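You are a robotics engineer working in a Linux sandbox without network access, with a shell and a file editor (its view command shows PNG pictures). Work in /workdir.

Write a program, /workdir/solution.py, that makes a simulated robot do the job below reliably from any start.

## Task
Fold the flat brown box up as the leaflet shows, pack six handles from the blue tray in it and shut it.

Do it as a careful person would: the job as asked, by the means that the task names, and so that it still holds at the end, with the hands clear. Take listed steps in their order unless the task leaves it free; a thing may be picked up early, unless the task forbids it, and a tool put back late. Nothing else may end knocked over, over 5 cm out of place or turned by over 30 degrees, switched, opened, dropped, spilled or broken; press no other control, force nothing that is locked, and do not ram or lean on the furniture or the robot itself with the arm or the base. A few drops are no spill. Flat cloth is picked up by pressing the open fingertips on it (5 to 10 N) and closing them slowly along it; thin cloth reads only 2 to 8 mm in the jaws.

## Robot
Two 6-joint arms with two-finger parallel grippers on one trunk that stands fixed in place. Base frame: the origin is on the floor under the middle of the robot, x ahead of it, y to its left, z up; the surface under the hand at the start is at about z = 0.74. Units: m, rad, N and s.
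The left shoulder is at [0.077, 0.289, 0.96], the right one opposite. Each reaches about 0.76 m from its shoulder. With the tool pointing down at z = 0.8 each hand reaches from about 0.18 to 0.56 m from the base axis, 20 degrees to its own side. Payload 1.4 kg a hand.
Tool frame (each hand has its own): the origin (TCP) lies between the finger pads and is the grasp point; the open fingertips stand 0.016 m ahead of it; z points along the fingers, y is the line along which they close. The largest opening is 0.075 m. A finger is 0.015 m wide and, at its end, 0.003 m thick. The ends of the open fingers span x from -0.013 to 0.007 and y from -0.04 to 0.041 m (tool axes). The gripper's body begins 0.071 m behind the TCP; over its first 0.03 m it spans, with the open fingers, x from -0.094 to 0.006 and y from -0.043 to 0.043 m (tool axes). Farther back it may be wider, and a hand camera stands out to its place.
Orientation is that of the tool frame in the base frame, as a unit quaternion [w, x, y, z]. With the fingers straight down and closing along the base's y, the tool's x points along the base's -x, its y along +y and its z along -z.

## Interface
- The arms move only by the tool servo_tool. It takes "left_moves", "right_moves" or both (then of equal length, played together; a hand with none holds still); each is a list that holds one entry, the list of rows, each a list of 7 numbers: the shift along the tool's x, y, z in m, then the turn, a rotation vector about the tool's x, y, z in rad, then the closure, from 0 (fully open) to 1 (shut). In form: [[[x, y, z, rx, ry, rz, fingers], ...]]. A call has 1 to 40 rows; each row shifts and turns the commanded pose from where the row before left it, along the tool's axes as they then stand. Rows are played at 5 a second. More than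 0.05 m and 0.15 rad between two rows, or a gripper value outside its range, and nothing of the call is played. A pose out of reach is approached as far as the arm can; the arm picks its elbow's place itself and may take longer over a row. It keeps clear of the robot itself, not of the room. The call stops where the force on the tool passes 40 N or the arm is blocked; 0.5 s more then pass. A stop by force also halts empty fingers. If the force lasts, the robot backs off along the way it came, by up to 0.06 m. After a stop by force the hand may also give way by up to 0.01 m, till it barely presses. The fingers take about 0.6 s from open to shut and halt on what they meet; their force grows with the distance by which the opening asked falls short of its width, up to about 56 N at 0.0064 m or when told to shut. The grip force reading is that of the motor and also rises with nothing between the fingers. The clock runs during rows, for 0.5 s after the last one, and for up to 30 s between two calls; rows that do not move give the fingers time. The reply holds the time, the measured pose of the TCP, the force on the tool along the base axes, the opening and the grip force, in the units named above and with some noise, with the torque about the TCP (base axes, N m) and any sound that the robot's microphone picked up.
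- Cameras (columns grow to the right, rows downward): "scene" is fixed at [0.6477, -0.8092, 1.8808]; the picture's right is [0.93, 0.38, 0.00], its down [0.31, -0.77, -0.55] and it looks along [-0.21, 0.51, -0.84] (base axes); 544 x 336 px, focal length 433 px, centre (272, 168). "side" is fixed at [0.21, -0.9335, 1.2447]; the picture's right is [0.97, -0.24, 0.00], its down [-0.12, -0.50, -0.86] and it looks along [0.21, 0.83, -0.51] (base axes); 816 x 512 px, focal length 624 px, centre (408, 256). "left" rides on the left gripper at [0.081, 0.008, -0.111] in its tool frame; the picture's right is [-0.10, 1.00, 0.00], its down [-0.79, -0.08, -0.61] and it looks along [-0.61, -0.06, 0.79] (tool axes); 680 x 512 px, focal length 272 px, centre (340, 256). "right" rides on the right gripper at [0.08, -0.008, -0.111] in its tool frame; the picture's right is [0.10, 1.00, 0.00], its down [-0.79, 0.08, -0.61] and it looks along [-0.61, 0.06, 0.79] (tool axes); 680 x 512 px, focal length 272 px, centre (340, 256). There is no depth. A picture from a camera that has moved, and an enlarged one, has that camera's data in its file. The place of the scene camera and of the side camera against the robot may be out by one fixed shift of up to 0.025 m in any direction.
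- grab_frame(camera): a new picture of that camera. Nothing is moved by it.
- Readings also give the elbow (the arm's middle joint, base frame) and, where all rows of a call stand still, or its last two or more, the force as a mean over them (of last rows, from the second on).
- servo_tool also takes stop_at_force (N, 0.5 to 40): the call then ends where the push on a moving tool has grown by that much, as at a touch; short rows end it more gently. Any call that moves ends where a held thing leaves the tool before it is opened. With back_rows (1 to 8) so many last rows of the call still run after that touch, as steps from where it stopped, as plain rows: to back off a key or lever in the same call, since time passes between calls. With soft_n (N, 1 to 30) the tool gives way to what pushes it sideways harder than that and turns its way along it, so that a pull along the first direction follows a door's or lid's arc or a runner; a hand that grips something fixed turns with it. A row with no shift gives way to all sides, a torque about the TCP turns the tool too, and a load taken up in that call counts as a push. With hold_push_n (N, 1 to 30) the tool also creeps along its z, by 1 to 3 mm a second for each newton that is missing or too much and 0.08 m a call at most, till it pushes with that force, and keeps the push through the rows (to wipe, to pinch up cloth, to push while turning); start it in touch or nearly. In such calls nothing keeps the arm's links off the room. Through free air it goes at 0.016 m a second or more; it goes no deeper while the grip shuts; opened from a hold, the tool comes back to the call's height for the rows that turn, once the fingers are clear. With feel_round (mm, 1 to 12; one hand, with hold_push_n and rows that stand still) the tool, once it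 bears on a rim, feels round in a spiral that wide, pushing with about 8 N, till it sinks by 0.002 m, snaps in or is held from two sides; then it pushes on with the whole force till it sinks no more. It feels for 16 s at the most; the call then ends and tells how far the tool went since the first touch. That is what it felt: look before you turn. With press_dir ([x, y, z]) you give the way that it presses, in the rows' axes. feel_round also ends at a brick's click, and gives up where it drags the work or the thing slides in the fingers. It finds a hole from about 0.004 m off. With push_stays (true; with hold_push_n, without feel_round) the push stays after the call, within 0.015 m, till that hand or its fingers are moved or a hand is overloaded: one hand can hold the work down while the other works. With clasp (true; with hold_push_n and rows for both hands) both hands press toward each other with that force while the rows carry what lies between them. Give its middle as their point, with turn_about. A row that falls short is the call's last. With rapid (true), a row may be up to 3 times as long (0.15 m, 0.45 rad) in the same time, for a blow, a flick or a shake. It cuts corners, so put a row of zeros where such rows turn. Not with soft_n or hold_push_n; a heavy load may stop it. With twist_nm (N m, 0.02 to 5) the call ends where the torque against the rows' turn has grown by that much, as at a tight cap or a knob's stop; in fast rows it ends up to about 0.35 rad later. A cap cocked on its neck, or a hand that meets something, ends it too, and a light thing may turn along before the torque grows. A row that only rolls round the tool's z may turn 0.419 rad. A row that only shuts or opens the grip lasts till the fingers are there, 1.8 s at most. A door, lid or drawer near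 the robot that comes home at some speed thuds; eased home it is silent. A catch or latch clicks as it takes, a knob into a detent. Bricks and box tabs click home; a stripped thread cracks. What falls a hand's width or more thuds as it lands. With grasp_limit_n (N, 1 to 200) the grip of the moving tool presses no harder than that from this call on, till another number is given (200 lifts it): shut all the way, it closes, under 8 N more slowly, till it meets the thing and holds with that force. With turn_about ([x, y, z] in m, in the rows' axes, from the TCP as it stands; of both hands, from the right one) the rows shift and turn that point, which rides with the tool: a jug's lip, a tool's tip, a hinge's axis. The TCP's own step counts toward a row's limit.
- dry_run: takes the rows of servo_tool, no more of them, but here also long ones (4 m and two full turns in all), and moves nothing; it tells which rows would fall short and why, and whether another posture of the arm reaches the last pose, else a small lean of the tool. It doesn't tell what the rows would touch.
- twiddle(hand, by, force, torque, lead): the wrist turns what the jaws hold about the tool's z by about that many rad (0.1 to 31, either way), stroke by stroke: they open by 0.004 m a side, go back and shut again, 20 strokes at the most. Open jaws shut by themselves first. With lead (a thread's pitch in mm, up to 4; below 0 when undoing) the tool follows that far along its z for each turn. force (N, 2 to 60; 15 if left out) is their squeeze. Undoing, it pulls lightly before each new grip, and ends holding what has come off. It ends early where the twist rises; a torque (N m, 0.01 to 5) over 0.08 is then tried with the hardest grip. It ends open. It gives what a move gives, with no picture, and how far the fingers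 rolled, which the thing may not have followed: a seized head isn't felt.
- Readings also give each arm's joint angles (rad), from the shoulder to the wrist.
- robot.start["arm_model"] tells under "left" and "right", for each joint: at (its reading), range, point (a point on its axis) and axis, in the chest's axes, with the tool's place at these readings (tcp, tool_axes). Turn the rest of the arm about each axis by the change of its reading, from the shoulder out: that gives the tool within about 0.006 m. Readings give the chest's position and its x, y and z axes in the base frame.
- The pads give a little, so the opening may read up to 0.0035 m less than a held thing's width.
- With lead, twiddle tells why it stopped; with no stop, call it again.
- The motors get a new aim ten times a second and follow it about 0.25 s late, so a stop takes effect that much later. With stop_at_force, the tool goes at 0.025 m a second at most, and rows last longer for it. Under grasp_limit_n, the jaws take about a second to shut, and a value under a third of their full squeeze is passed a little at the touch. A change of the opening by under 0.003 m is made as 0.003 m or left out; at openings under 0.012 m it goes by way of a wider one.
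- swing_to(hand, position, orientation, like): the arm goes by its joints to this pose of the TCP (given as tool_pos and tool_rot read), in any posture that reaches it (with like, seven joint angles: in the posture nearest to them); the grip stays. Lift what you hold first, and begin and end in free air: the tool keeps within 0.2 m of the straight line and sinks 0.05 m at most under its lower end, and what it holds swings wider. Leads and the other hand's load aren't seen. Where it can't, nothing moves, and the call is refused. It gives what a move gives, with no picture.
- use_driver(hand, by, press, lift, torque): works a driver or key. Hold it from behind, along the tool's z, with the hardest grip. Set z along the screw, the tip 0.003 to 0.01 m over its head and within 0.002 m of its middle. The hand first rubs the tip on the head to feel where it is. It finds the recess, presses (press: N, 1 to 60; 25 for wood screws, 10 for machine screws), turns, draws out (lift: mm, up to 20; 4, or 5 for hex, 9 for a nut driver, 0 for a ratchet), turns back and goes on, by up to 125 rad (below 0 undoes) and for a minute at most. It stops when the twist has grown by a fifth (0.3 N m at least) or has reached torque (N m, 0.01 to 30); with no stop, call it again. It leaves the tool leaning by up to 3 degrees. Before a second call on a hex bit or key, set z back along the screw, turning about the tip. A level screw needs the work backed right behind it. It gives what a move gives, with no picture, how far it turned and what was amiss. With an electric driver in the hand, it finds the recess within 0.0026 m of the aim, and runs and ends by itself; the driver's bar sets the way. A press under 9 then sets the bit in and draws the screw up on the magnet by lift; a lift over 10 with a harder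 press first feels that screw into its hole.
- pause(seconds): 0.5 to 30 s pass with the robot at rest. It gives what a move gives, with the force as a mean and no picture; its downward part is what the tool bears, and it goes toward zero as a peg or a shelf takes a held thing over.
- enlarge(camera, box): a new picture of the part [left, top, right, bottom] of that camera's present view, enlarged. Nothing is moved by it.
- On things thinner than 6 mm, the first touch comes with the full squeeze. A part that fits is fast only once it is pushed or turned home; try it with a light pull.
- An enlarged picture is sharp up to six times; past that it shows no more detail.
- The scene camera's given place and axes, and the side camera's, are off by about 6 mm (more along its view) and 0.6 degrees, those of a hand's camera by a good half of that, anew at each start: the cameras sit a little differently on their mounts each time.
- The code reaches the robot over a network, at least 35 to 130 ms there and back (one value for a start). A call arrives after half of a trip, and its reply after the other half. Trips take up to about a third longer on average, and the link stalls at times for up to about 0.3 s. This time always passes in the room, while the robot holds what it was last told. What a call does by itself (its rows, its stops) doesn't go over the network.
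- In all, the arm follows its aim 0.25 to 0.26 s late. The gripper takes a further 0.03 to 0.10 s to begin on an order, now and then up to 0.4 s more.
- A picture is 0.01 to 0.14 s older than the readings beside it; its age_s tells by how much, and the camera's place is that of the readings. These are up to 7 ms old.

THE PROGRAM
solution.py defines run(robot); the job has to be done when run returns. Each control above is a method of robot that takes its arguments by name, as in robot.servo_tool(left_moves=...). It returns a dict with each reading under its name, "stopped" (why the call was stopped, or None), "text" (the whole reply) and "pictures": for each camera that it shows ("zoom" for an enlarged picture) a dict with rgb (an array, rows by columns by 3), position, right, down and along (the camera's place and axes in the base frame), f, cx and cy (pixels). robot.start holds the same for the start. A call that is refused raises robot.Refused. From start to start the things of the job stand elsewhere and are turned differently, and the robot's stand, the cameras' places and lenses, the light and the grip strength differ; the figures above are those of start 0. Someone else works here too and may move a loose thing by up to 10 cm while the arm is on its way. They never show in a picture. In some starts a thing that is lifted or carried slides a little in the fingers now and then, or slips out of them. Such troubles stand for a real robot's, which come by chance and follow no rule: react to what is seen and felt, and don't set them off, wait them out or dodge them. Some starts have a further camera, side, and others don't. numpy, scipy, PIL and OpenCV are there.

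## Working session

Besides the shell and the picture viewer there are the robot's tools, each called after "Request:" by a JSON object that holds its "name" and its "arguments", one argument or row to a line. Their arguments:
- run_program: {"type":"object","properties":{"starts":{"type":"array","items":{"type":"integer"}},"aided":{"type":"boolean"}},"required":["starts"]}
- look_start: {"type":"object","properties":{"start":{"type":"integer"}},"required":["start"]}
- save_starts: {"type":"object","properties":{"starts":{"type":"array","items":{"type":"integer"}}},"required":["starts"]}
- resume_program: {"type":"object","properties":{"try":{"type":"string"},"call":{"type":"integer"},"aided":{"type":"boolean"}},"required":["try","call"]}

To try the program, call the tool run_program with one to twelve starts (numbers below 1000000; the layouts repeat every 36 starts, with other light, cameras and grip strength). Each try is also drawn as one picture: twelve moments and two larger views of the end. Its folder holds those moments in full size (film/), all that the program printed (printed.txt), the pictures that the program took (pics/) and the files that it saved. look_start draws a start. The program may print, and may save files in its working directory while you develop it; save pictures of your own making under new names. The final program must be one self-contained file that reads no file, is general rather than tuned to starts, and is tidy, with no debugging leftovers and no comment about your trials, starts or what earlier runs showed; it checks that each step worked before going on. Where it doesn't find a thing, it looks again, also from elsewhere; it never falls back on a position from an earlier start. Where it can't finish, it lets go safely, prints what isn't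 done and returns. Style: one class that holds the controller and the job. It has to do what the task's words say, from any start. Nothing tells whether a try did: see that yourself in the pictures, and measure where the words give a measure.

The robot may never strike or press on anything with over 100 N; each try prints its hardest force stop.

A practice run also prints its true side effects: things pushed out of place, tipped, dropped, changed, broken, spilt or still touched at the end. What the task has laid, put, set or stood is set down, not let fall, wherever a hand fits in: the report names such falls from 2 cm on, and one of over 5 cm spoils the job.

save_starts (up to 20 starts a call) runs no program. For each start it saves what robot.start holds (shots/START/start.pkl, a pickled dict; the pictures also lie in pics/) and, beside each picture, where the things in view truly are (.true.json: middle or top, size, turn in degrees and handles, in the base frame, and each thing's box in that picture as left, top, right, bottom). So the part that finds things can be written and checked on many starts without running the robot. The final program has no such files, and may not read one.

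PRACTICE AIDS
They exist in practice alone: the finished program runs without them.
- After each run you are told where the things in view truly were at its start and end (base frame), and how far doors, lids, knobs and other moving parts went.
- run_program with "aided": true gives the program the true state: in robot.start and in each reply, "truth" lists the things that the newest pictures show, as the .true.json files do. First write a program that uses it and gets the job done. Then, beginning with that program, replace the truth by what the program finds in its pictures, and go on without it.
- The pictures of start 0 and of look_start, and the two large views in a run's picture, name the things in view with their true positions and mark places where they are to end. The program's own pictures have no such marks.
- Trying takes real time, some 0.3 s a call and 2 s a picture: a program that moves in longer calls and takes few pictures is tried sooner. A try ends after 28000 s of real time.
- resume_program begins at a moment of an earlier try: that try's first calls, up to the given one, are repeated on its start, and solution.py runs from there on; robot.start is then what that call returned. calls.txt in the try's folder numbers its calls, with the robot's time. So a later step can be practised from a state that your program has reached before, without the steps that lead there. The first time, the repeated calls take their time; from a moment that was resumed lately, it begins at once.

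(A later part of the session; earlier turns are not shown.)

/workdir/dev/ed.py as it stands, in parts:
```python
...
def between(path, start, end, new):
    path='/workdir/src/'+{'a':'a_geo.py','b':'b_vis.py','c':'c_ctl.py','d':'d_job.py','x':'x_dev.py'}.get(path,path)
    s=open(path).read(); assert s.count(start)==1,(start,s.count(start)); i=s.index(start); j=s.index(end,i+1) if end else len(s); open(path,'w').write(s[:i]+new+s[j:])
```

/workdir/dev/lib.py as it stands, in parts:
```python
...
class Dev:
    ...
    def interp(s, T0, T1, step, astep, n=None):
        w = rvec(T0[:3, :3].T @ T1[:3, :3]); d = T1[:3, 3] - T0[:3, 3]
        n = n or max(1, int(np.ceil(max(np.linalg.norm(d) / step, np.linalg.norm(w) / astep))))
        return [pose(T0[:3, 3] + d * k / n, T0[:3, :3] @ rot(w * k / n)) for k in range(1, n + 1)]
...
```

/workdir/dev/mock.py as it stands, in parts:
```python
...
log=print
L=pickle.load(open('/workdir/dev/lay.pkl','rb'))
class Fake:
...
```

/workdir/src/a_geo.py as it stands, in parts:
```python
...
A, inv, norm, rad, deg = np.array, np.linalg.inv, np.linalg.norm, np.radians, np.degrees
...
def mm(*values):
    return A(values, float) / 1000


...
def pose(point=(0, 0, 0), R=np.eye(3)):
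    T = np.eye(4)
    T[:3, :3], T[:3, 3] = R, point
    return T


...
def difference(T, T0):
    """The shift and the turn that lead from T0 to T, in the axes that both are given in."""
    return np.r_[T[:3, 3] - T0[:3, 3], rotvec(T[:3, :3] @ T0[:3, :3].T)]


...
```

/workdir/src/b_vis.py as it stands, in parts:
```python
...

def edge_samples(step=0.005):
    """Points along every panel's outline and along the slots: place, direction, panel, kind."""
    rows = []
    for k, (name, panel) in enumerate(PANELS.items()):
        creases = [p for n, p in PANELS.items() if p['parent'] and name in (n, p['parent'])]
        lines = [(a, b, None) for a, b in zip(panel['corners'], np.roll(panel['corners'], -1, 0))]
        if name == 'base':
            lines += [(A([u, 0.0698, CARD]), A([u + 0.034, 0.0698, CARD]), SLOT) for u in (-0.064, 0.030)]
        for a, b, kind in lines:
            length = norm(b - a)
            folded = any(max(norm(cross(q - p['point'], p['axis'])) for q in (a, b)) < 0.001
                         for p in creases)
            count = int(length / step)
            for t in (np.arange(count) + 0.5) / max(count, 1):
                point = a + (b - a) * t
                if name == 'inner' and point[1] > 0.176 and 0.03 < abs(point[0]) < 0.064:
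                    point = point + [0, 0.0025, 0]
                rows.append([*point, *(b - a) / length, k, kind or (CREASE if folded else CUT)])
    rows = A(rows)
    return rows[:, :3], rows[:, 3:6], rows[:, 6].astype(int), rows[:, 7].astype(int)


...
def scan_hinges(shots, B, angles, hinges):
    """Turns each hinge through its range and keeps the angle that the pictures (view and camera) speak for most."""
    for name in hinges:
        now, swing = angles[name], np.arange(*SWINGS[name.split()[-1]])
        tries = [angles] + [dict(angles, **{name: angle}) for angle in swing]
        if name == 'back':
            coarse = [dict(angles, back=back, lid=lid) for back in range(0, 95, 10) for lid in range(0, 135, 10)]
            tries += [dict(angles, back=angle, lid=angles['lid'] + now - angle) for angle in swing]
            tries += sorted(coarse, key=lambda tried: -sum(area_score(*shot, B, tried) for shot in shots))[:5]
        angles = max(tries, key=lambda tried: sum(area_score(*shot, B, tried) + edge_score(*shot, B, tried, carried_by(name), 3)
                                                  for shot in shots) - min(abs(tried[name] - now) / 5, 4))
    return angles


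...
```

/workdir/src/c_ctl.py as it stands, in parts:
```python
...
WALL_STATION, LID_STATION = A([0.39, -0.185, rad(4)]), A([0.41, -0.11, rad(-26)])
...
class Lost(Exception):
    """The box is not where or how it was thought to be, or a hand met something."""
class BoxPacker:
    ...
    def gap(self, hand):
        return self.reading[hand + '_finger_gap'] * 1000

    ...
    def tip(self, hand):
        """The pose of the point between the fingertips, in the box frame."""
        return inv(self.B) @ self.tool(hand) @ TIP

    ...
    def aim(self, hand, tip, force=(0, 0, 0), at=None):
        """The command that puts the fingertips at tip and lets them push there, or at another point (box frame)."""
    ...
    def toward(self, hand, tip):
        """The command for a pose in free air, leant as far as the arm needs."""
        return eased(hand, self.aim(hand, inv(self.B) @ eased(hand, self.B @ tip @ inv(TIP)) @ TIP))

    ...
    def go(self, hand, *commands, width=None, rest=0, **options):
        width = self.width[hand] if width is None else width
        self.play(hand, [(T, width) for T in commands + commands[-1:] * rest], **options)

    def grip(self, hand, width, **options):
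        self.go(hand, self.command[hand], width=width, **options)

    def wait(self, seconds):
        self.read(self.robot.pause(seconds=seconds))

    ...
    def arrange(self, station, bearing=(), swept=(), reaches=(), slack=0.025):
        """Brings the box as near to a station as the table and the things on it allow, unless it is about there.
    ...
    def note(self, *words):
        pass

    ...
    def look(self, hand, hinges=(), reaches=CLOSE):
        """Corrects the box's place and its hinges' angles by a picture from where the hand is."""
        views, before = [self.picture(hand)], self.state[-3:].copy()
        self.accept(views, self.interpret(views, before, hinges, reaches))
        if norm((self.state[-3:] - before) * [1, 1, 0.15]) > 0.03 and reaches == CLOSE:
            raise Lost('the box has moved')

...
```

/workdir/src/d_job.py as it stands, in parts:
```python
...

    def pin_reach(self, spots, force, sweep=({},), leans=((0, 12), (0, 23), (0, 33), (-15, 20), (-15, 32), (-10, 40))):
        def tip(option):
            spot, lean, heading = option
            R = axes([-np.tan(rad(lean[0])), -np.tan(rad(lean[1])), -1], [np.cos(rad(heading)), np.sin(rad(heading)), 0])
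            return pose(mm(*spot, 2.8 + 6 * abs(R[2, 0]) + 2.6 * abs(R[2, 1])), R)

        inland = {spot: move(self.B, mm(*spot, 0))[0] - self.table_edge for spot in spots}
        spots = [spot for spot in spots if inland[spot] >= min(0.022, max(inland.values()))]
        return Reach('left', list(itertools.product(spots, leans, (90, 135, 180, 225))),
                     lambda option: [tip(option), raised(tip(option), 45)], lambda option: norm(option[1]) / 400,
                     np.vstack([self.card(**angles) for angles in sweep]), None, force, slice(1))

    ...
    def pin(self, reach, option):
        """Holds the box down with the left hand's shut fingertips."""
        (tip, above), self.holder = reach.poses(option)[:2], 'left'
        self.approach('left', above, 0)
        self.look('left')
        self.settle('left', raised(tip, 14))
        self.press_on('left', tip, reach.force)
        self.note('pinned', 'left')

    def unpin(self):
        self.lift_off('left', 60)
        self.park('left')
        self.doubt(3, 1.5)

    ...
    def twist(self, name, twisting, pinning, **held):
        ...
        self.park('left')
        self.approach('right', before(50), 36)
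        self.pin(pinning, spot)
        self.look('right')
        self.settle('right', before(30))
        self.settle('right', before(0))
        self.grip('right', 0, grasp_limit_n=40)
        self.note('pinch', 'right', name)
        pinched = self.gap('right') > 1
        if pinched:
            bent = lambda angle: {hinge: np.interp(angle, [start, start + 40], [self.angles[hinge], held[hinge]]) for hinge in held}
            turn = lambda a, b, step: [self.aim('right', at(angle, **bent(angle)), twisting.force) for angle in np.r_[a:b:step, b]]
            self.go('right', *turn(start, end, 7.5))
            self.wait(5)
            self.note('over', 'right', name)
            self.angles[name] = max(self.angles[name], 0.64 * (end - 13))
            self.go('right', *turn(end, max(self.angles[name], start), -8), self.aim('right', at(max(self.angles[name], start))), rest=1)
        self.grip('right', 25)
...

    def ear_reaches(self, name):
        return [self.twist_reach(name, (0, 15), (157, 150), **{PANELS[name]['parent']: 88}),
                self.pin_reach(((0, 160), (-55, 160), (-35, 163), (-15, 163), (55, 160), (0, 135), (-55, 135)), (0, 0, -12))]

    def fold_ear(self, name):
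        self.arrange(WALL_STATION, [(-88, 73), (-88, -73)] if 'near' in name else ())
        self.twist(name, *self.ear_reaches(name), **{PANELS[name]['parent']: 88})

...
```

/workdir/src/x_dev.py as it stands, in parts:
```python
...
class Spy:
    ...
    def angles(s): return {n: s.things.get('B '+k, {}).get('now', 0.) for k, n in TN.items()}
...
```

```bash
cd /workdir; python3 - <<'E'
import sys; sys.path.insert(0,'/workdir/dev'); from ed import *
sub('d', "self.pin_reach(((0, 160), (-55, 160), (-35, 163), (-15, 163), (55, 160), (0, 135), (-55, 135)), (0, 0, -12))]",
         "self.pin_reach(((0, 160), (-55, 160), (-35, 163), (55, 160), (0, 135), (-55, 135)), (0, 0, -12))]")
sub('d', "leans=((0, 12), (0, 23), (0, 33), (-15, 20), (-15, 32), (-10, 40))):", "leans=((0, 12), (0, 23), (0, 33), (-15, 20), (-15, 32), (-10, 40), (-25, 25))):")
sub('d', "self.arrange(WALL_STATION, [(-88, 73), (-88, -73)] if 'near' in name else ())", "self.arrange(WALL_STATION, [(-88, 73), (-88, -73)] if 'near' in name else [(-58, 163)])")
sub('d', '''        self.note('pinned', 'left')
''', '''        self.note('pinned', 'left')
        if norm(difference(self.tip('left'), tip)[:3]) > 0.013:
            raise Lost('the fingertips have slid off the box')
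''')
between('d', "        pinched = self.gap('right') > 1\n", "    def ear_reaches", '''        most = np.inf
        if self.gap('right') > 1:
            bent = lambda angle: {hinge: np.interp(angle, [start, start + 40], [self.angles[hinge], held[hinge]]) for hinge in held}
            turn = lambda a, b, step: [self.aim('right', at(angle, **bent(angle)), twisting.force) for angle in np.r_[a:b:step, b]]
            self.go('right', *turn(start, end, 7.5))
            self.wait(5)
            self.note('over', 'right', name)
            most = max(self.angles[name], 0.64 * (end - 13))
            self.go('right', *turn(end, max(most, start), -8), self.aim('right', at(max(most, start))), rest=1)
            self.angles[name] = most
        self.grip('right', 25)
        self.go('right', *[self.toward('right', self.tip('right') @ pose(mm(0, 0, -back))) for back in (6, 25, 45)], rest=1)
        self.unpin()
        self.look('right', [name])
        self.angles[name] = min(self.angles[name], most)
        self.note('off', 'right', name)

''')
sub('b', '''        if name == 'back':
            coarse''', '''        if name == 'front' and 'rim' in hinges:
            tries += [dict(angles, front=front, rim=rim, inner=inner) for front in swing[::3] for rim, inner in CURLS]
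        if name == 'back':
            coarse''')
sub('b', '''

def edge_samples(''', '''# The rim's and the inner wall's angles on their way from flat to doubled over.
CURLS = ((0, 0), (9, 7), (30, 15), (57, 32), (70, 65), (82, 98))


def edge_samples(''')
E
cat dev/es.py; cat dev/sv.py
```

```text
from sv import *
import time
G=lib(); T=[]
for a in sys.argv[1:]:
    run,n=a.split('@'); d=loads('/workdir/runs/%s/see_%04d.pkl'%(run,int(n)),G); s=d['s']; t=time.time()
    I=s.interpret
    def spy(*a):
        f=I(*a); print('  ',np.round((f['state'][-3:]-d['place'])*[1000,1000,57.3],1),'score %.0f share %.2f good %.0f'%(f['score'],f['share'],f['good']),{k:(round(f['angles'][k]),d['true'][k]) for k in d['hinges']}); return f
    s.interpret=spy; f=s.search(d['v'],d['hinges']); print(a,'%.1f s'%(time.time()-t))
    for v,C in f['shots']: T+= [overlay(G,v,C,G['place_pose'](f['state'][-3:]),f['angles']), np.uint8(np.clip(128+100*v['card'],0,255))]
mont(T,4,400)
from ds import *
def loads(p,G):
    d=pickle.load(open(p,'rb')); d['path']=p
    s=G['BoxPacker'].__new__(G['BoxPacker']); s.mount=d['mount']; s.wood=d['wood']; s.state=d['state'].copy(); s.cover=d['cover'].copy(); s.angles=dict(d['angles']); s.local={h:np.zeros(6) for h in ('left','right')}; d['s']=s
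    d['v']=[dict(G['prepare'](G['colours'](dict(v,rgb=cv2.imdecode(v['png'],1))),d['wood'][v['hand']],d['mount'][v['hand']],v['gap'])) for v in d['views']]
    d['true']={n: d['things'].get('B '+k,{}).get('now',0.) for k,n in TN.items()}; d['isfresh']={n: 'B '+k in d['fresh'] for k,n in TN.items()}
    b=d['things']['B']; d['place']=np.array([b['centre'][0],b['centre'][1],np.radians(b['yaw']%360-180)])
    return d
if __name__=='__main__':
    G=lib(); T=[]
    for a in sys.argv[2:]:
        d=loads('/workdir/runs/%s/see_%04d.pkl'%(sys.argv[1],int(a)),G); r=d['result']
        for v,C in zip(d['v'],d['s'].cameras(d['v'],np.r_[np.zeros(6*len(d['v'])+21-len(r['state'])),r['state']])): T.append(overlay(G,v,C,G['place_pose'](r['state'][-3:]),r['angles']))
    mont(T,2,680 if len(T)<=2 else 520)
```

```bash
cd /workdir; python3 - <<'E'
import sys; sys.path.insert(0,'/workdir/dev'); from ed import *
between('d', "        most = np.inf\n", "    def ear_reaches", '''        pinched, rest = self.gap('right') > 1, self.angles[name]
        if pinched:
            bent = lambda angle: {hinge: np.interp(angle, [start, start + 40], [self.angles[hinge], held[hinge]]) for hinge in held}
            turn = lambda a, b, step: [self.aim('right', at(angle, **bent(angle)), twisting.force) for angle in np.r_[a:b:step, b]]
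            self.go('right', *turn(start, end, 7.5))
            self.wait(5)
            self.note('over', 'right', name)
            rest = max(rest, 0.64 * (end - 13))
            self.go('right', *turn(end, max(rest, start), -8), self.aim('right', at(max(rest, start))), rest=1)
        self.grip('right', 25)
        self.go('right', *[self.toward('right', self.tip('right') @ pose(mm(0, 0, -back))) for back in (6, 25, 45)], rest=1)
        self.angles[name] = rest
        self.unpin()
        self.look('right', [name])
        self.angles[name] = min(self.angles[name], rest if pinched else np.inf)
        self.note('off', 'right', name)

''')
E
cd dev; python3 es.py 093_start3@318 093_start3@401 093_start4@335 093_start3@460
```

```text
   [ 0.6 -3.2 -0.6] score 336 share 0.86 good 270 {'front': (50, 51.5), 'rim': (63, 57.5), 'inner': (28, 31.7)}
093_start3@318 13.8 s
   [-0.7 -4.5  0.1] score 341 share 0.86 good 273 {'front': (31, 31.7), 'rim': (51, 48.2), 'inner': (28, 28.5)}
093_start3@401 16.3 s
   [ 2.6 -1.  -0.1] score 273 share 0.80 good 227 {'front': (89, 89.5), 'rim': (30, 80.8), 'inner': (18, 98.2)}
093_start4@335 19.7 s
   [-0.4 -3.5  0.5] score 352 share 0.80 good 130 {'front': (-3, 32.4), 'rim': (73, 60.9), 'inner': (65, 35.8)}
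   [-0.3 -0.9  0.1] score 359 share 0.82 good 132 {'front': (41, 32.4), 'rim': (46, 60.9), 'inner': (39, 35.8)}
   [ 1.  -1.9  0. ] score 363 share 0.84 good 135 {'front': (34, 32.4), 'rim': (66, 60.9), 'inner': (29, 35.8)}
   [ 0.8 -1.6  0. ] score 363 share 0.83 good 136 {'front': (36, 32.4), 'rim': (60, 60.9), 'inner': (33, 35.8)}
093_start3@460 40.3 s
```

View /tmp/m.png

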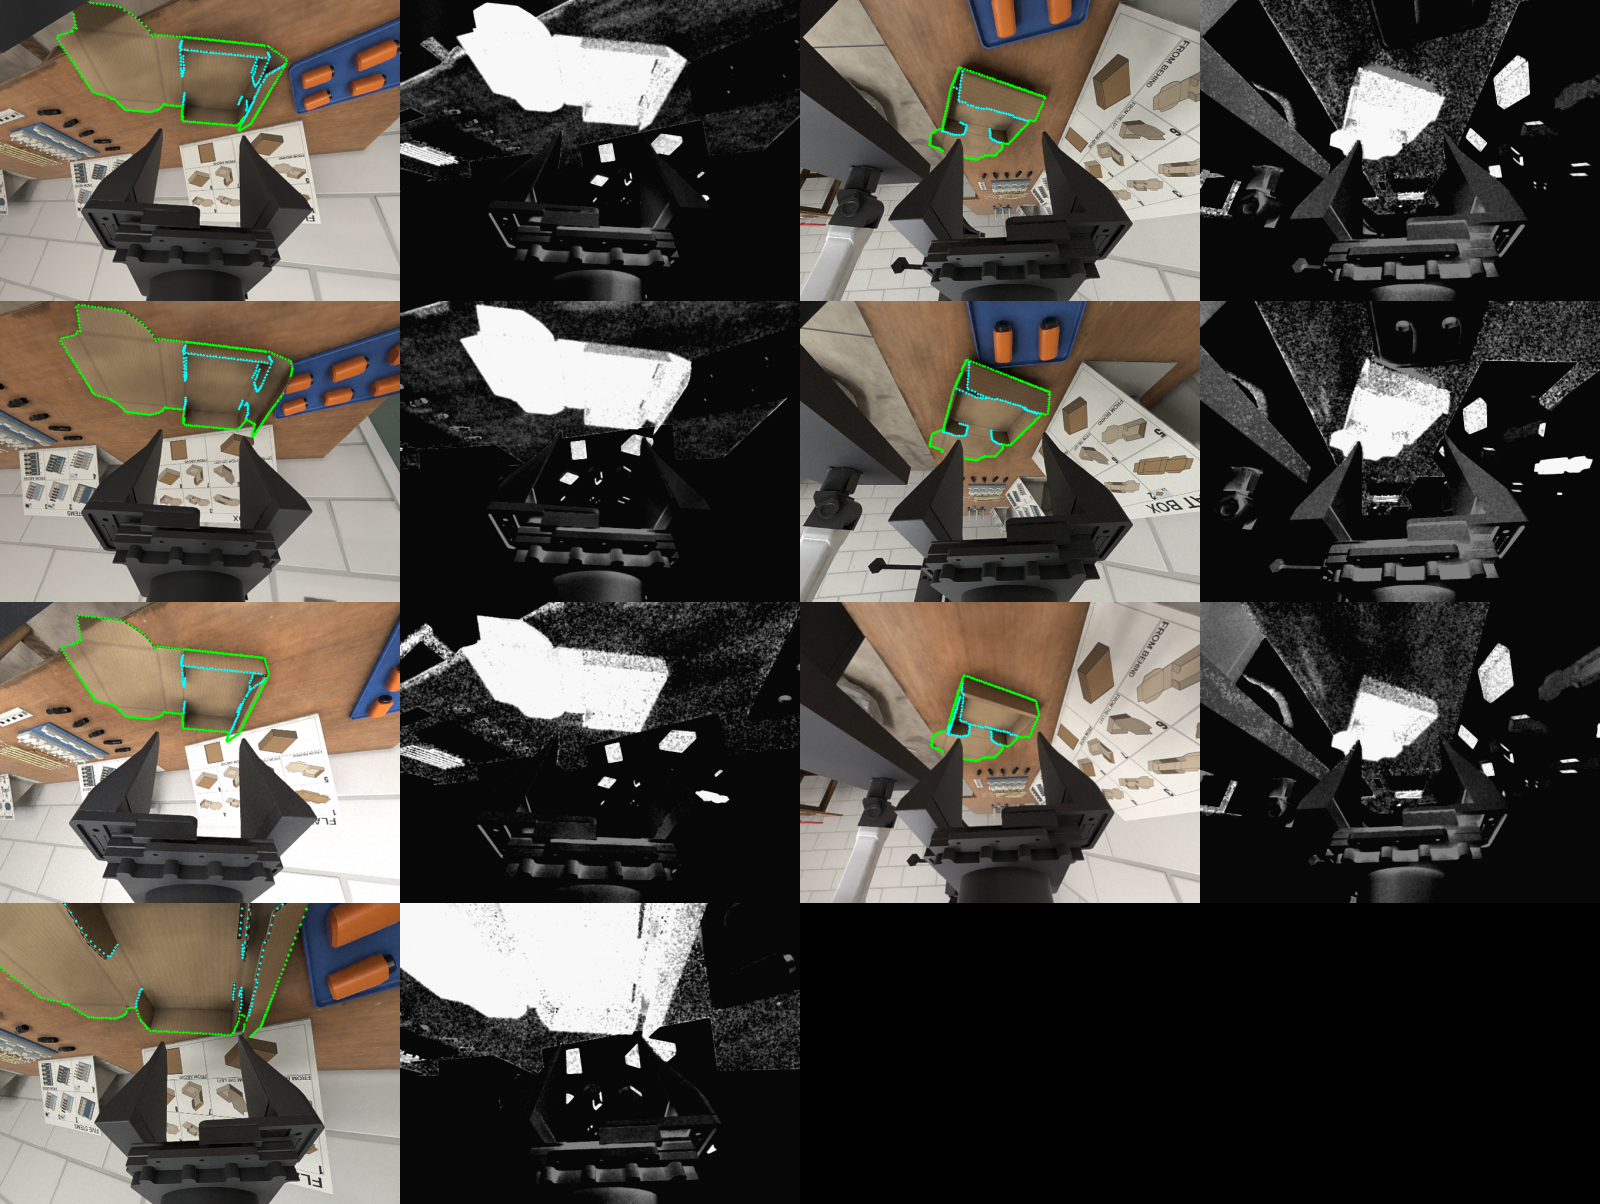

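```bash
cd /workdir; wc -l src/*.py; cat src/b.sh; cat src/d_job.py
```

```text
   215 src/a_geo.py
   401 src/b_vis.py
   472 src/c_ctl.py
   738 src/d_job.py
    10 src/e1.py
    11 src/e10.py
     5 src/e11.py
    16 src/e12.py
    12 src/e13.py
    59 src/e2.py
    59 src/e2_front.py
    23 src/e3.py
    32 src/e4.py
     8 src/e5.py
     4 src/e6.py
    20 src/e7.py
     4 src/e8.py
     4 src/e9.py
    85 src/x_dev.py
  2178 total
#!/bin/bash
cd /workdir/src; cat a_geo.py b_vis.py c_ctl.py d_job.py "$@" > ../solution.py; python3 -m py_compile ../solution.py

    # ------------------------------------------------------------ where the fingers go

    @staticmethod
    def crease(name, along=0.0):
        """A frame on the table under a panel's crease, with x pointing out over the panel."""
        panel = PANELS[name]
        return pose(panel['point'] * [1, 1, 0], rot(UP * panel['way'])) @ pose(mm(0, along, 0))

    def fingers_at(self, name, stance, x, z, roll, width=0):
        """Puts the inner fingertip at (x, z) in a crease's frame, and the outer one roll degrees above it.

        A stance is a place along the crease, the side that the hand faces and its lean along the crease.
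        Gives the tip pose, the inner fingertip's place and the opening.
        """
        (along, side, lean), R = stance, rot([0, -rad(roll), 0])
        crease = self.crease(name, along)
        middle = mm(x, 0, z + 6 * abs(np.sin(rad(lean)))) + R @ mm(width / 2, 0, 0)
        return crease @ pose(middle, R @ rot([rad(lean), 0, 0]) @ axes(-UP, [0, side, 0])), move(crease, mm(x, 0, z)), width

    def reach(self, hand, name, spots, leans, keys, **more):
        """The stances at a crease in which a hand may go through the keys (x, z, roll and perhaps the opening)."""
        return Reach(hand, list(itertools.product(spots, (1, -1), leans)),
                     lambda stance: [self.fingers_at(name, stance, *key)[0] for key in keys],
                     lambda stance: abs(stance[2]) / 150 + abs(stance[0] - spots[0]) / 1000,
                     **dict(dict(card=self.card([NAMES[k] for k in carried_by(name)]), loaded=slice(1, None)), **more))

    def press_on(self, hand, tip, force):
        """Comes down slowly on something from just above it, and pushes with a force (box frame)."""
        force, height = A(force, float), (self.tip(hand)[2, 3] - tip[2, 3]) * 1000
        first = force * min(1, 9 / norm(force))
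        self.go(hand, *[self.aim(hand, raised(tip, z)) for z in (10, 6, 3, 0, -3, -6) if z < height],
                *[self.aim(hand, tip, first * share) for share in (0.6, 1, 1)])
        if norm(force) > 9:
            self.go(hand, self.aim(hand, tip, (first + force) / 2), self.aim(hand, tip, force), rest=1)

    # ------------------------------------------------------------ holding and moving the box

    def pin_reach(self, spots, force, sweep=({},), leans=((0, 12), (0, 23), (0, 33), (-15, 20), (-15, 32), (-10, 40), (-25, 25))):
        def tip(option):
            spot, lean, heading = option
            R = axes([-np.tan(rad(lean[0])), -np.tan(rad(lean[1])), -1], [np.cos(rad(heading)), np.sin(rad(heading)), 0])
            return pose(mm(*spot, 2.8 + 6 * abs(R[2, 0]) + 2.6 * abs(R[2, 1])), R)

        inland = {spot: move(self.B, mm(*spot, 0))[0] - self.table_edge for spot in spots}
        spots = [spot for spot in spots if inland[spot] >= min(0.022, max(inland.values()))]
        return Reach('left', list(itertools.product(spots, leans, (90, 135, 180, 225))),
                     lambda option: [tip(option), raised(tip(option), 45)], lambda option: norm(option[1]) / 400,
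                     np.vstack([self.card(**angles) for angles in sweep]), None, force, slice(1))

    def rim_reach(self, keys=(), force=14):
        """The ways to hold the box down by its front wall's rim."""
        return self.reach('left', 'front', (0,), (0, -12, 12, -22, 22), ((-4, 53, -48), (6, 98, -48), *keys),
                          card=self.card(NAMES), force=(0, -force / 4, -force), loaded=slice(1))

    def pin(self, reach, option):
        """Holds the box down with the left hand's shut fingertips."""
        (tip, above), self.holder = reach.poses(option)[:2], 'left'
        self.approach('left', above, 0)
        self.look('left')
        self.settle('left', raised(tip, 14))
        self.press_on('left', tip, reach.force)
        self.note('pinned', 'left')
        if norm(difference(self.tip('left'), tip)[:3]) > 0.013:
            raise Lost('the fingertips have slid off the box')

    def unpin(self):
        self.lift_off('left', 60)
        self.park('left')
        self.doubt(3, 1.5)

    def standing_sides(self):
        return [name for name in ('far side', 'near side') if self.angles[name] > 70]

    def hold_reach(self, hand, walls, spots, leans, places=(), force=(0, 0, 0), sweep=()):
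        def tip(option):
            angle, middle = self.angles[option[0]], -3.4 if option[0] == 'front' else 0
            return self.fingers_at(option[0], option[1:], middle + 21 * np.cos(rad(angle)), 21, angle - 90)[0]

        return Reach(hand, list(itertools.product(walls, spots, (1, -1), leans)),
                     lambda option: [tip(option), raised(tip(option), 45)]
                     + [inv(self.B) @ place_pose(place) @ tip(option) for place in places],
                     lambda option: abs(option[3]) / 300 + abs(option[1] - spots[0]) / 500,
                     np.vstack([self.card(FRONT if 'front' in walls else walls, **angles) for angles in sweep or [{}]]), 2, force, slice(1))

    def hold(self, reach, option):
        """Takes a wall between the fingers."""
        hand = self.holder = reach.hand
        self.approach(hand, raised(reach.poses(option)[0], 55), 36)
        self.look(hand)
        self.settle(hand, reach.poses(option)[0])
        self.grip(hand, 0, grasp_limit_n=50)
        self.note('hold', hand)
        if not 1 < self.gap(hand) < 12:
            raise Lost('no wall between the fingers')
        self.angles[option[0]] = 90
        self.grasp[hand] = reach.poses(option)[0]
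        self.go(hand, self.aim(hand, self.grasp[hand]), rest=1)

    def let_go(self, hand, height=55):
        self.go(hand, self.aim(hand, self.tip(hand)))
        if 1 < self.gap(hand) < 30:
            self.grip(hand, 30)
        self.lift_off(hand, height)
        self.doubt(3, 1.5)

    def carry(self, place):
        """Draws the box over the table to another place: by a side wall, or else under a fingertip."""
        start, walls = self.state[-3:].copy(), self.standing_sides()
        count = int(norm((place - start) * [1, 1, 0.2]) / 0.01) + 1
        along = lambda tip: [inv(self.B) @ place_pose(start + (place - start) * k / count) @ tip for k in range(count + 1)]
        if walls:
            reach = self.hold_reach('right', walls, (0, 20, -20), (0, -8, 8), [place])
            self.hold(reach, self.choose(reach))
            self.go('right', *[self.aim('right', tip) for tip in along(self.grasp['right'])], rest=1)
            self.state[-3:] = place
            self.settle('right', self.grasp['right'])
            self.let_go('right')
        else:
            at = lambda pitch: pose(mm(0, -20, 2.8 + pitch / 10), rot([0, -rad(pitch), 0]) @ axes(-UP, [-1, 0, 0]))
            tips = along(at(self.choose(Reach('right', (0, 12, 24, 36), lambda pitch: along(at(pitch)), lambda pitch: pitch / 200))))
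            force = 8 * (0.4 * unit(tips[-1][:3, 3] - tips[0][:3, 3]) - UP)
            self.approach('right', raised(tips[0], 50), 0)
            self.look('right')
            self.settle('right', raised(tips[0], 14))
            self.press_on('right', tips[0], [0, 0, -8])
            self.go('right', *[self.aim('right', tip, force) for tip in tips])
            for _ in range(2):
                self.follow('right', tips[-1], tips[-1][:3, 3], 0, force, 2)
            self.lift_off('right', 70)
            self.state[-3:] = place
        self.doubt(6, 3)
        self.look('right', reaches=ROUGH)
        self.note('off', 'right', 'carried', np.round(self.state[-3:] * [1000, 1000, 57.3]))

    # ------------------------------------------------------------ the side walls

    def side_reaches(self, name):
        """Nipping a side wall up, pushing it over, and holding the blank down meanwhile."""
        k = np.sign(PANELS[name]['point'][0])
        return [self.reach('right', name, (0, 25, -25), (0, -10, 10), ((-20, 40, -2, 75), (-20, 3, 26, 66))),
                self.reach('right', name, (0, 20, -20), (0, 10 * k, 20 * k),
                           ((53, 45, -4, -64), (50, 0, -4, -64), (20, 38, -2, -40), (-32, 14, 0, -40)), force=(-6 * k, 0, -3)),
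                self.pin_reach(list(itertools.product((0, -20 * k, -40 * k), (45, 66, 84))), (2 * k, 0, -17),
                               [{name: angle} for angle in (60, 90, 115, 140)])]

    def nip_side(self, name, reach):
        """One finger stands on the base, the other one grips the flat wall's edge, and a roll of the hand bends it up."""
        def press(width, roll, force=19.5):
            tip, at, _ = self.fingers_at(name, stance, -20, 2.8, roll, width)
            return self.aim('right', tip, self.crease(name)[:3, :3] @ [-force / 14, 0, -force], at + (tip[:3, 3] - at) * 0.8 * (roll < 0))

        stance, hover = self.choose(reach), lambda z: self.fingers_at(name, stance, -20, z, -2.2, FULL_WIDTH)[0]
        self.approach('right', hover(40), FULL_WIDTH)
        self.look('right')
        self.settle('right', hover(12))
        self.go('right', *[self.aim('right', hover(z)) for z in (9, 6, 3, 0, -3, -5)], *[press(FULL_WIDTH, -2.2, force) for force in (7, 13, 19.5)], rest=1)
        self.note('planted', 'right', name)
        self.go('right', press(68, -2.2), width=60, rest=1, grasp_limit_n=17)
        self.note('shut', 'right', name)
        self.play('right', [(press(68 - roll / 8, roll), 60) for roll in (5, 12, 19, 25, 29)]
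                  + [(press(70, roll, force), 70) for roll, force in ((26, 17), (14, 12), (6, 6))])
        aslant = self.fingers_at(name, stance, -75, 50, 12, FULL_WIDTH)[0]
        self.go('right', *[self.toward('right', tip) for tip in (hover(20), hover(40), aslant)], width=FULL_WIDTH, rest=1)
        self.doubt(3, 1.5)
        self.look('right', [name])
        self.note('off', 'right', 'nipped')

    def fold_side(self, name):
        """The left hand holds the blank down, while a right finger lifts a side wall by its edge and folds it right over."""
        nipping, pushing, pinning = self.side_reaches(name)
        self.arrange(WALL_STATION, slack=0.025 if self.standing_sides() else 0.2)
        if self.angles[name] < 9:
            return self.nip_side(name, nipping)
        crease = self.crease(name)[:3, :3]
        stance, spot = self.choose_both(pushing, pinning, lambda stance, spot: (spot[0][1] - stance[0] * crease[1, 1]) / 400)
        finger = lambda x, z, roll=-4, width=64: self.fingers_at(name, stance, x, z, roll, -width)[:2]
        push = lambda x, z, inward, up: self.aim('right', finger(x, z)[0], crease @ [-inward, 0, up], finger(x, z)[1])
        edge = lambda angle, below: (48 * np.cos(rad(angle)), max(0, 48 * np.sin(rad(angle)) - below))
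        self.approach('right', finger(edge(self.angles[name], 0)[0] + 6, edge(self.angles[name], -25)[1])[0], 64)
        self.pin(pinning, spot)
        self.look('right')
        angle = self.angles[name]
        x, z = edge(angle, 12)
        self.settle('right', finger(x + 5, z + 9)[0])
        self.go('right', *[push(x + 5, z + rise, 0, 0) for rise in (5, 2, -1)], push(x + 4, z, 0, -3 * (z == 0)))
        if angle < 45:
            self.go('right', *[push(x, z, inward, -2.5 * (z == 0)) for inward in (2, 4, 5.5, 5.5)],
                    *[push(*edge(a, 48 * np.sin(rad(angle)) - z), 5.5, 1) for a in np.linspace(angle, 55, 6)[1:]])
            self.note('st', 'right', 'lifted')
            self.angles[name] = 65
            self.doubt(3, 1.5)
            self.look('right', [name])
            if self.angles[name] < 35:
                raise Lost('the wall has not come up')
        for a, below, inward in ((62, 8, 4), (76, 11, 4.5), (90, 12, 5)):
            if a > self.angles[name]:
                self.follow('right', *finger(*edge(a, below), -2, 40), 40, crease @ [-inward, 0, 0])
        for a, force in ((105, 4.8), (120, 5.5), (133, 7), (143, 9), (144, 9.5)):
            self.follow('right', *finger(*behind((37,), (a,), 0, -100), 0, 40), 40, crease @ A([-np.sin(rad(a)), 0, np.cos(rad(a))]) * force, 3)
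        self.note('st', 'right', 'over')
        self.wait(4)
        self.go('right', *[self.aim('right', finger(*behind((39,), (a,), 0, -100), 0, 40)[0], [0, 0, -force])
                           for a, force in ((140, 4), (130, 2), (115, 0), (95, 0), (72, 0))])
        self.lift_off('right', 55)
        self.unpin()
        self.angles[name] = 82
        self.look('right', [name])
        self.note('off', 'right', name)

    # ------------------------------------------------------------ the ears, the wings and the flap

    def pinch(self, name, grasp, angle, **angles):
        """The tip pose that pinches a tab which is folded to this angle: at a point, facing a side and with a lean."""
        (point, side, lean), out, way = grasp, rot(UP * PANELS[name]['way'])[:, 0], A([*PINCHES[name][1], 0])
        M, c, s = panel_poses(np.eye(4), dict(self.angles, **angles, **{name: angle}))[name], np.cos(rad(lean)), np.sin(rad(lean))
        return M @ pose(mm(*point, 1.4), axes(way * c - out * s, side * (out * c + way * s)))

    def twist_reach(self, name, leads, ends, **angles):
        """The ways to pinch a tab, with the jaws turned ahead of it by one of the leads, and to turn it to one of the ends."""
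        def poses(option):
            grasp, lead, end = option
            tips = [turn_about(pivot, shaft * rad(angle)) @ flat[grasp] for angle in np.linspace(now + lead, end, 7)]
            return [tips[0] @ pose(mm(0, 0, -45))] + tips

        (points, _, leans), now = PINCHES[name], self.angles[name]
        parent = panel_poses(np.eye(4), dict(self.angles, **angles))[PANELS[name]['parent']]
        pivot, shaft = move(parent, PANELS[name]['point']), parent[:3, :3] @ PANELS[name]['axis']
        flat = {grasp: self.pinch(name, grasp, 0, **angles) for grasp in itertools.product(points, (1, -1), leans)}
        return Reach('right', list(itertools.product(flat, leads, ends)), poses,
                     lambda option: abs(option[0][2] - leans[0]) / 400 + option[1] / 120 + np.interp(ends[0] - option[2], (0, 7, 17, 77), (0, 0.1, 0.4, 0.7)),
                     self.card([name], **angles), None, (0, 0, -12 * (name in EARS)), slice(1, None), 0.001)

    def twist(self, name, twisting, pinning, **held):
        """The left hand holds the box down, while the right one pinches a tab and turns it past where it is to rest."""
        (grasp, lead, end), spot = self.choose_both(twisting, pinning)
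        start = self.angles[name] + lead
        at = lambda angle, **angles: self.pinch(name, grasp, angle, **angles)
< truncated lines 262-490 >
...e step with the lid, which is pressed down while the back wall is pushed ahead."""
        tip, at, width = self.astride(stance, lid)
        self.follow('right', tip, at, width, A([0, ahead, -down]), 2.5, A([*at[:2], 0.04]))

    def yielded(self, stance, lid):
        """How far the fingertip behind the back wall is ahead of its place."""
        tip, at, _ = self.astride(stance, lid)
        return move(self.tip('right') @ inv(tip), 2 * tip[:3, 3] - at)[1] - (2 * tip[:3, 3] - at)[1]

    def lid_angle(self):
        return self.angles['back'] + self.angles['lid']

    def on_flap(self, stance, lid, flap, length, off=0, shift=0):
        """The shut fingertips on the flap's outside, this far from its crease."""
        x, z = behind((48.2, 142.3, length), (90, lid, flap), 0, -100) + off * A([np.sin(rad(90 + lid + flap)), -np.cos(rad(90 + lid + flap))])
        return self.fingers_at('front', stance, -153 - x + 1.5 + shift * 1000, max(z, 55), -55)

    def on_rim(self, side, x, z, roll=-48):
        return self.fingers_at('front', side, x, z, roll)[0]

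    def under_lid(self):
        """The fingertips' way down behind the leaning lid, to its lower end."""
        angles = self.angles['back'], self.angles['lid']
        return [(behind((48.2, 142.3), angles, 0, -100)[0] + 28, 115, -60),
                *[(*behind((48.2, length), angles, 0, -100) + [20, 0], -60) for length in (70, 35)], (60, 34, -60)]

    def shut_reaches(self):
        keys = (*self.under_lid(), (47, 34, -60), (1, 38, -42), (-37, 98, -58, 72), (-69, 54, -13, 72))
        return [self.reach('right', 'back', (0,), (0, -12, 12), keys, checked=1, force=(0, 6, -4), loaded=slice(4, None)),
                self.rim_reach(((25, 135, -55), (-20, 100, -55), (-13, 58, -55)))]

    def shut_lid(self):
        """The right hand folds the lid down, while the left one holds the box and then tucks the flap in."""
        self.repeat('the lid is not open', 3, lambda: self.lid_angle() < 85, LID, self.open_lid)
        self.crease_flap()
        folding, pinning = self.shut_reaches()
        self.arrange(LID_STATION, reaches=(folding, pinning))
        stance, side = self.choose_both(folding, pinning)
        self.park('right')
        self.pin(pinning, side)
        way = [self.fingers_at('back', stance, *key)[0] for key in self.under_lid()]
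        self.approach('right', way[0], 0)
        self.go('right', *[self.aim('right', tip) for tip in way[1:]], rest=1)
        for x, z, roll, inward, up in STAND_UP:
            self.follow('right', *self.fingers_at('back', stance, x, z, roll), A([0, inward, up]))
        self.note('st', 'right')
        self.extra['right'] = np.zeros(3)
        for step in LOWERING:
            self.lower_lid(stance, *step)
        self.extra['right'][:2] = 0
        self.lower_lid(stance, *LOWERING[-1])
        self.note('st', 'right')
        self.lift_off('left', 16)
        self.note('st', 'left')
        self.go('left', *[self.aim('left', self.on_rim(side, *key)) for key in ((35, 68), (45, 120, -55))], rest=1)
        self.doubt(6, 1.5)
        self.angles.update(back=88, lid=62)
        self.look('left', ['lid'])
        self.note('st', 'right', round(self.angles['back']), round(self.angles['lid']), round(self.yielded(stance, 66) * 1000))
        if self.lid_angle() < 135 or self.yielded(stance, 66) < -0.022:
            raise Lost('the lid does not stay down')
        self.note('save')
        self.tuck_flap(stance, side)

    def tuck_flap(self, stance, side):
        """The left hand bends the flap in, which also pushes the box back against the right hand, and both lower the lid."""
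        start, rest, slid = self.lid_angle() - 90, self.angles['flap'], -self.yielded(stance, 66)
        self.state[-3:-1] -= self.B[:2, 1] * slid
        ahead = slid - 0.048 * np.cos(rad(self.angles['back']))
        self.settle('left', self.on_flap(side, start, rest, 25, 16, ahead)[0])
        self.note('st', 'left')
        shift = 0
        for lid, flap in [(66, flap) for flap in (*np.arange(rest + 2, 100, 13), 106)] + [(lid, 128 - lid / 3) for lid in (66, 69, 72.5, 76, 79, 80)]:
            left = np.interp(flap - rest, (2, 41), (1, 0))
            tip, at, _ = self.on_flap(side, lid + (start - 66) * left, flap, 25, 0, shift + (ahead - shift) * left)
            force = min(0.15 * (flap - rest), 6.5) * unit(mm(0, -76.5, 49.6) - at) - 0.8 * UP
            self.follow('left', tip, at, 0, force, 3)
            self.lower_lid(stance, lid + 3 * (flap > 100), 0.8 - 0.9 * force[1] * (1 - left), 2 + (flap > 100))
            shift = self.yielded(stance, lid + 3 * (flap > 100))
            self.note('st', 'left', round(lid), round(flap), round(shift * 1000))
        self.note('save')
        self.lower_lid(stance, 80, 4.5, 3.5)
        self.go('left', self.aim('left', self.tip('left') @ pose(mm(0, 0, -4))), rest=1)
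        self.lower_lid(stance, 82, 2, 4.5)
        self.go('left', *[self.aim('left', self.on_rim(side, x, z, -55)) for x, z in ((10, 66), (30, 100))], rest=1)
        self.note('st', 'right')
        for step in ((86, 2, 5), (89, 2, 5.5), (90, 2, 5.5)):
            self.lower_lid(stance, *step)
            self.note('st', 'right')
        self.note('save')
        self.go('right', self.aim('right', self.tip('right')), self.aim('right', pose(mm(0, -6, 8)) @ self.tip('right')))
        self.note('st', 'right')
        self.lift_off('right', 140)
        self.angles.update(back=88, lid=92, flap=87)
        self.inspect(LID)
        self.note('off', 'right')

    # ------------------------------------------------------------ the handles

    def over_handle(self, centre, heading, pitch):
        """The tip pose (box frame) that holds a handle at this place and heading (base frame)."""
        R = rot(UP * heading) @ rot([0, -rad(pitch), 0]) @ axes(-UP, [-1, 0, 0])
        return inv(self.B) @ pose(centre, R) @ pose([0, 0, 0.004])

    def pick_reach(self, hand, handle):
        ways = [(handle[3] + np.pi * k, turn, pitch) for k in (-1, 0, 1) for turn in (0, -12, 12) for pitch in (0, 12, 24, 35, 43)]
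        tip = lambda way: self.over_handle(handle[:3], way[0] + rad(way[1]), way[2])
        across = 4 * max(0, 0.25 - abs(handle[1] - PARK[HANDS[hand == 'left']][1, 3]))
        return Reach(hand, ways, lambda way: [tip(way), raised(tip(way), 55)], lambda way: way[2] / 400 + abs(way[1]) / 300 + across, self.card())

    def put_reach(self, hand, slot, pitches):
        tip = lambda pitch: self.over_handle(move(self.B, mm(*slot, 17.5)), self.state[-1], pitch)
        return Reach(hand, pitches, lambda pitch: [tip(pitch), raised(tip(pitch), 60)], lambda pitch: abs(pitch - pitches[0]) / 200, self.card())

    def in_box(self, handle):
        return (abs(move(inv(self.B), handle[:3])[:2]) < [0.088, 0.078]).all()

    def plan_handle(self, handle, slot):
        """The hand that suits a handle and its place best, how it takes the handle and its pitch when laying it down."""
        plans = []
        for hand in HANDS:
            reach = self.pick_reach(hand, handle)
            for pitch in (0, 12, 24, 35, 43):
                take = self.rate(reach._replace(options=[way for way in reach.options if way[2] == pitch]), 0)[0]
                put = self.rate(self.put_reach(hand, slot, [p for p in (pitch, pitch - 12, pitch + 12) if p == pitch or -1 < p < 37]), 0)[0]
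                plans.append((take.worth + put.worth, hand, take.option, put.option))
        self.note('plan', None, np.round(handle, 3), slot, max(plans))
        return max(plans)[1:]

    def set_down(self, hand, tip):
        self.settle(hand, raised(tip, 34))
        self.go(hand, *[self.aim(hand, raised(tip, z)) for z in (24, 15, 8, 4, 0, -3)], rest=1)
        self.note('put', hand)

    def pack_handle(self, handle, slot):
        """Takes a handle and lays it down at its place in the box, or back where it was if the box has moved."""
        hand, way, pitch = self.plan_handle(handle, slot)
        self.chosen = [(hand, way)]
        self.park(HANDS[hand == 'left'])
        grasp = lambda: self.over_handle(handle[:3], way[0] + rad(way[1]), way[2])
        self.approach(hand, raised(grasp(), 28) @ pose(mm(0, 0, -45)), 60)
        view = self.picture(hand)
        near = min(find_handles(view, *self.cameras([view])), key=lambda found: norm(found[:2] - handle[:2]), default=None)
        if near is None or norm(near[:2] - handle[:2]) > 0.045:
            return self.loose.clear()
        turn = (near[3] - handle[3] + np.pi / 2) % np.pi - np.pi / 2
        if abs(turn) > 0.6 or norm(near[:2] - handle[:2]) > 0.025:
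            return self.loose.insert(0, near)
        handle, way = near, (way[0] + turn, *way[1:])
        self.grip(hand, 38 if self.in_box(handle) else 56)
        self.settle(hand, raised(grasp(), 26))
        self.settle(hand, grasp())
        self.grip(hand, 0, grasp_limit_n=25)
        self.note('took', hand)
        holding, lay = lambda: 21 < self.gap(hand) < 34, self.put_reach(hand, slot, [pitch]).poses
        try:
            if holding():
                self.lift_off(hand, 30)
                self.approach(hand, lay(pitch)[1], 0, TABLE + 0.085)
                self.look(hand)
        except Lost:
            if holding():
                self.approach(hand, raised(grasp(), 55), 0, TABLE + 0.085)
                self.set_down(hand, grasp())
            raise
        else:
            if holding():
                self.set_down(hand, lay(pitch)[0])
            else:
                self.loose.clear()
        finally:
            self.grip(hand, max(34, self.gap(hand) + 7), rest=1)
            self.lift_off(hand, 60)

    def count_handles(self):
        """Looks into the box: which places in it are empty, and which handles lie askew in it."""
        def misplaced(handle, slot):
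            turn = (handle[3] - self.state[-1] + np.pi / 2) % np.pi - np.pi / 2
            return max(*abs(move(inv(self.B), handle[:3])[:2] - mm(*slot)) / [0.015, 0.008], abs(turn) / 0.4)

        view = self.view_from('right', (30, 0, 150), 0, 0)
        self.doubt(2, 1)
        self.accept([view], self.interpret([view], self.state[-3:], (), CLOSE))
        inside = [handle for handle in find_handles(view, *self.cameras([view])) if self.in_box(handle)]
        self.note('inside', None, *[np.round([*move(inv(self.B), h[:3])[:2] * 1000, deg(h[3] - self.state[-1])]) for h in inside])
        leeway = 1.8 if len(inside) >= 6 else 1
        self.empty = [slot for slot in SLOTS if all(misplaced(handle, slot) > leeway for handle in inside)]
        self.askew = [handle for handle in inside if all(misplaced(handle, slot) > leeway for slot in SLOTS)]

    def search_handles(self):
        """The handles outside the box, those in the tray first, from the first view that shows any."""
        for hand, x, y, pitch in (('left', 0.42, 0.14, 15), ('left', 0.31, 0.14, 0), ('left', 0.44, 0.3, 20), ('right', 0.42, -0.25, 15),
                                  ('right', 0.3, -0.2, 0), ('left', 0.44, -0.02, 25)):
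            self.park(HANDS[hand == 'left'])
            view, C = self.overlook(hand, x, y, pitch)
            around = lambda handle: pixels(view, C, handle[:3] + mm(*itertools.product((-30, 0, 30), (-30, 0, 30), (-15,))))
            found = [handle for handle in find_handles(view, C) if not self.in_box(handle) and handle[0] < 0.75 and abs(handle[1]) < 0.6]
            if found:
                return sorted(found, key=lambda handle: handle[0] + (sample(view['blue'], around(handle), 0).sum() < 2))
        raise Unfinished('no further handle is found')

    def pack_next(self):
        self.count_handles()
        if self.empty:
            self.arrange(LID_STATION)
            self.loose = self.loose or ([] if self.askew else self.search_handles())
            self.pack_handle(self.askew[0] if self.askew else self.loose.pop(0), self.empty[0])

    # ------------------------------------------------------------ the job

    def repeat(self, failure, tries, done, hinges, step, *arguments):
        """Does a step until it shows as done; where the box is not as expected, lets go and looks for it first."""
        while not done():
            tries -= 1
            if tries < 0:
                raise Unfinished(failure)
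            try:
                step(*arguments)
            except Lost as trouble:
                self.note('lost', None, trouble)
                self.shunned.update(self.chosen)
                self.clear()
                self.inspect(hinges)
            self.note('save')
        self.shunned.clear()

    def clear(self):
        """Lets go of the box, with the hand that holds it last, and takes both hands away."""
        for leave in (lambda hand: self.tip(hand)[2, 3] < 0.11 and self.let_go(hand, 80), self.park):
            for hand in sorted(HANDS, key=lambda hand: hand == self.holder) * 2:
                try:
                    leave(hand)
                except Lost:
                    self.note('lost', None, 'while clearing')

    def begin(self):
        self.inspect(())
        for hand, views in CALIBRATION.items():
            self.repeat('the blank is not seen well enough', 3, lambda: hand in self.calibrated, (), self.calibrate, hand, *views)
        self.survey()

    def fold(self):
        up = lambda name, angle: lambda: self.angles[name] > angle
        for name in ('near side', 'far side'):
            self.repeat('the %s does not stay up' % name, 9, up(name, 77), [name], self.fold_side, name)
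        for name in EARS:
            self.repeat('the %s does not stay in' % name, 5, up(name, 84), PANELS[name]['chain'], self.fold_ear, name)
        self.repeat('the front wall is not raised', 4, up('front', 28), FRONT[:3], self.raise_front)
        self.repeat('the front wall is not locked', 5, lambda: self.angles['front'] > 80 and self.clicks, FRONT[:3], self.roll_front)
        self.repeat('the back wall is not raised', 4, up('back', 25), LID, self.raise_lid)
        for name in ('far wing', 'near wing'):
            self.repeat('the %s does not stay in' % name, 6, up(name, 85), PANELS[name]['chain'], self.fold_wing, name)
        self.crease_flap()

    def crease_flap(self):
        self.repeat('the flap is not creased', 4, lambda: self.angles['flap'] > 42, LID, self.fold_flap)

    def pack(self):
        self.repeat('not all six handles are in the box', 18, lambda: not self.empty, (), self.pack_next)

    def shut(self):
        self.repeat('the lid is not shut', 5, lambda: self.lid_angle() > 172, LID, self.shut_lid)

    def work(self):
        try:
            for stage in (self.begin, self.fold, self.pack, self.shut):
                stage()
            print('The box is folded, holds the six handles and is shut.')
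        except (Unfinished, Lost, self.robot.Refused) as failure:
            print('The job is not done: %s.' % failure)
        finally:
            self.clear()
```

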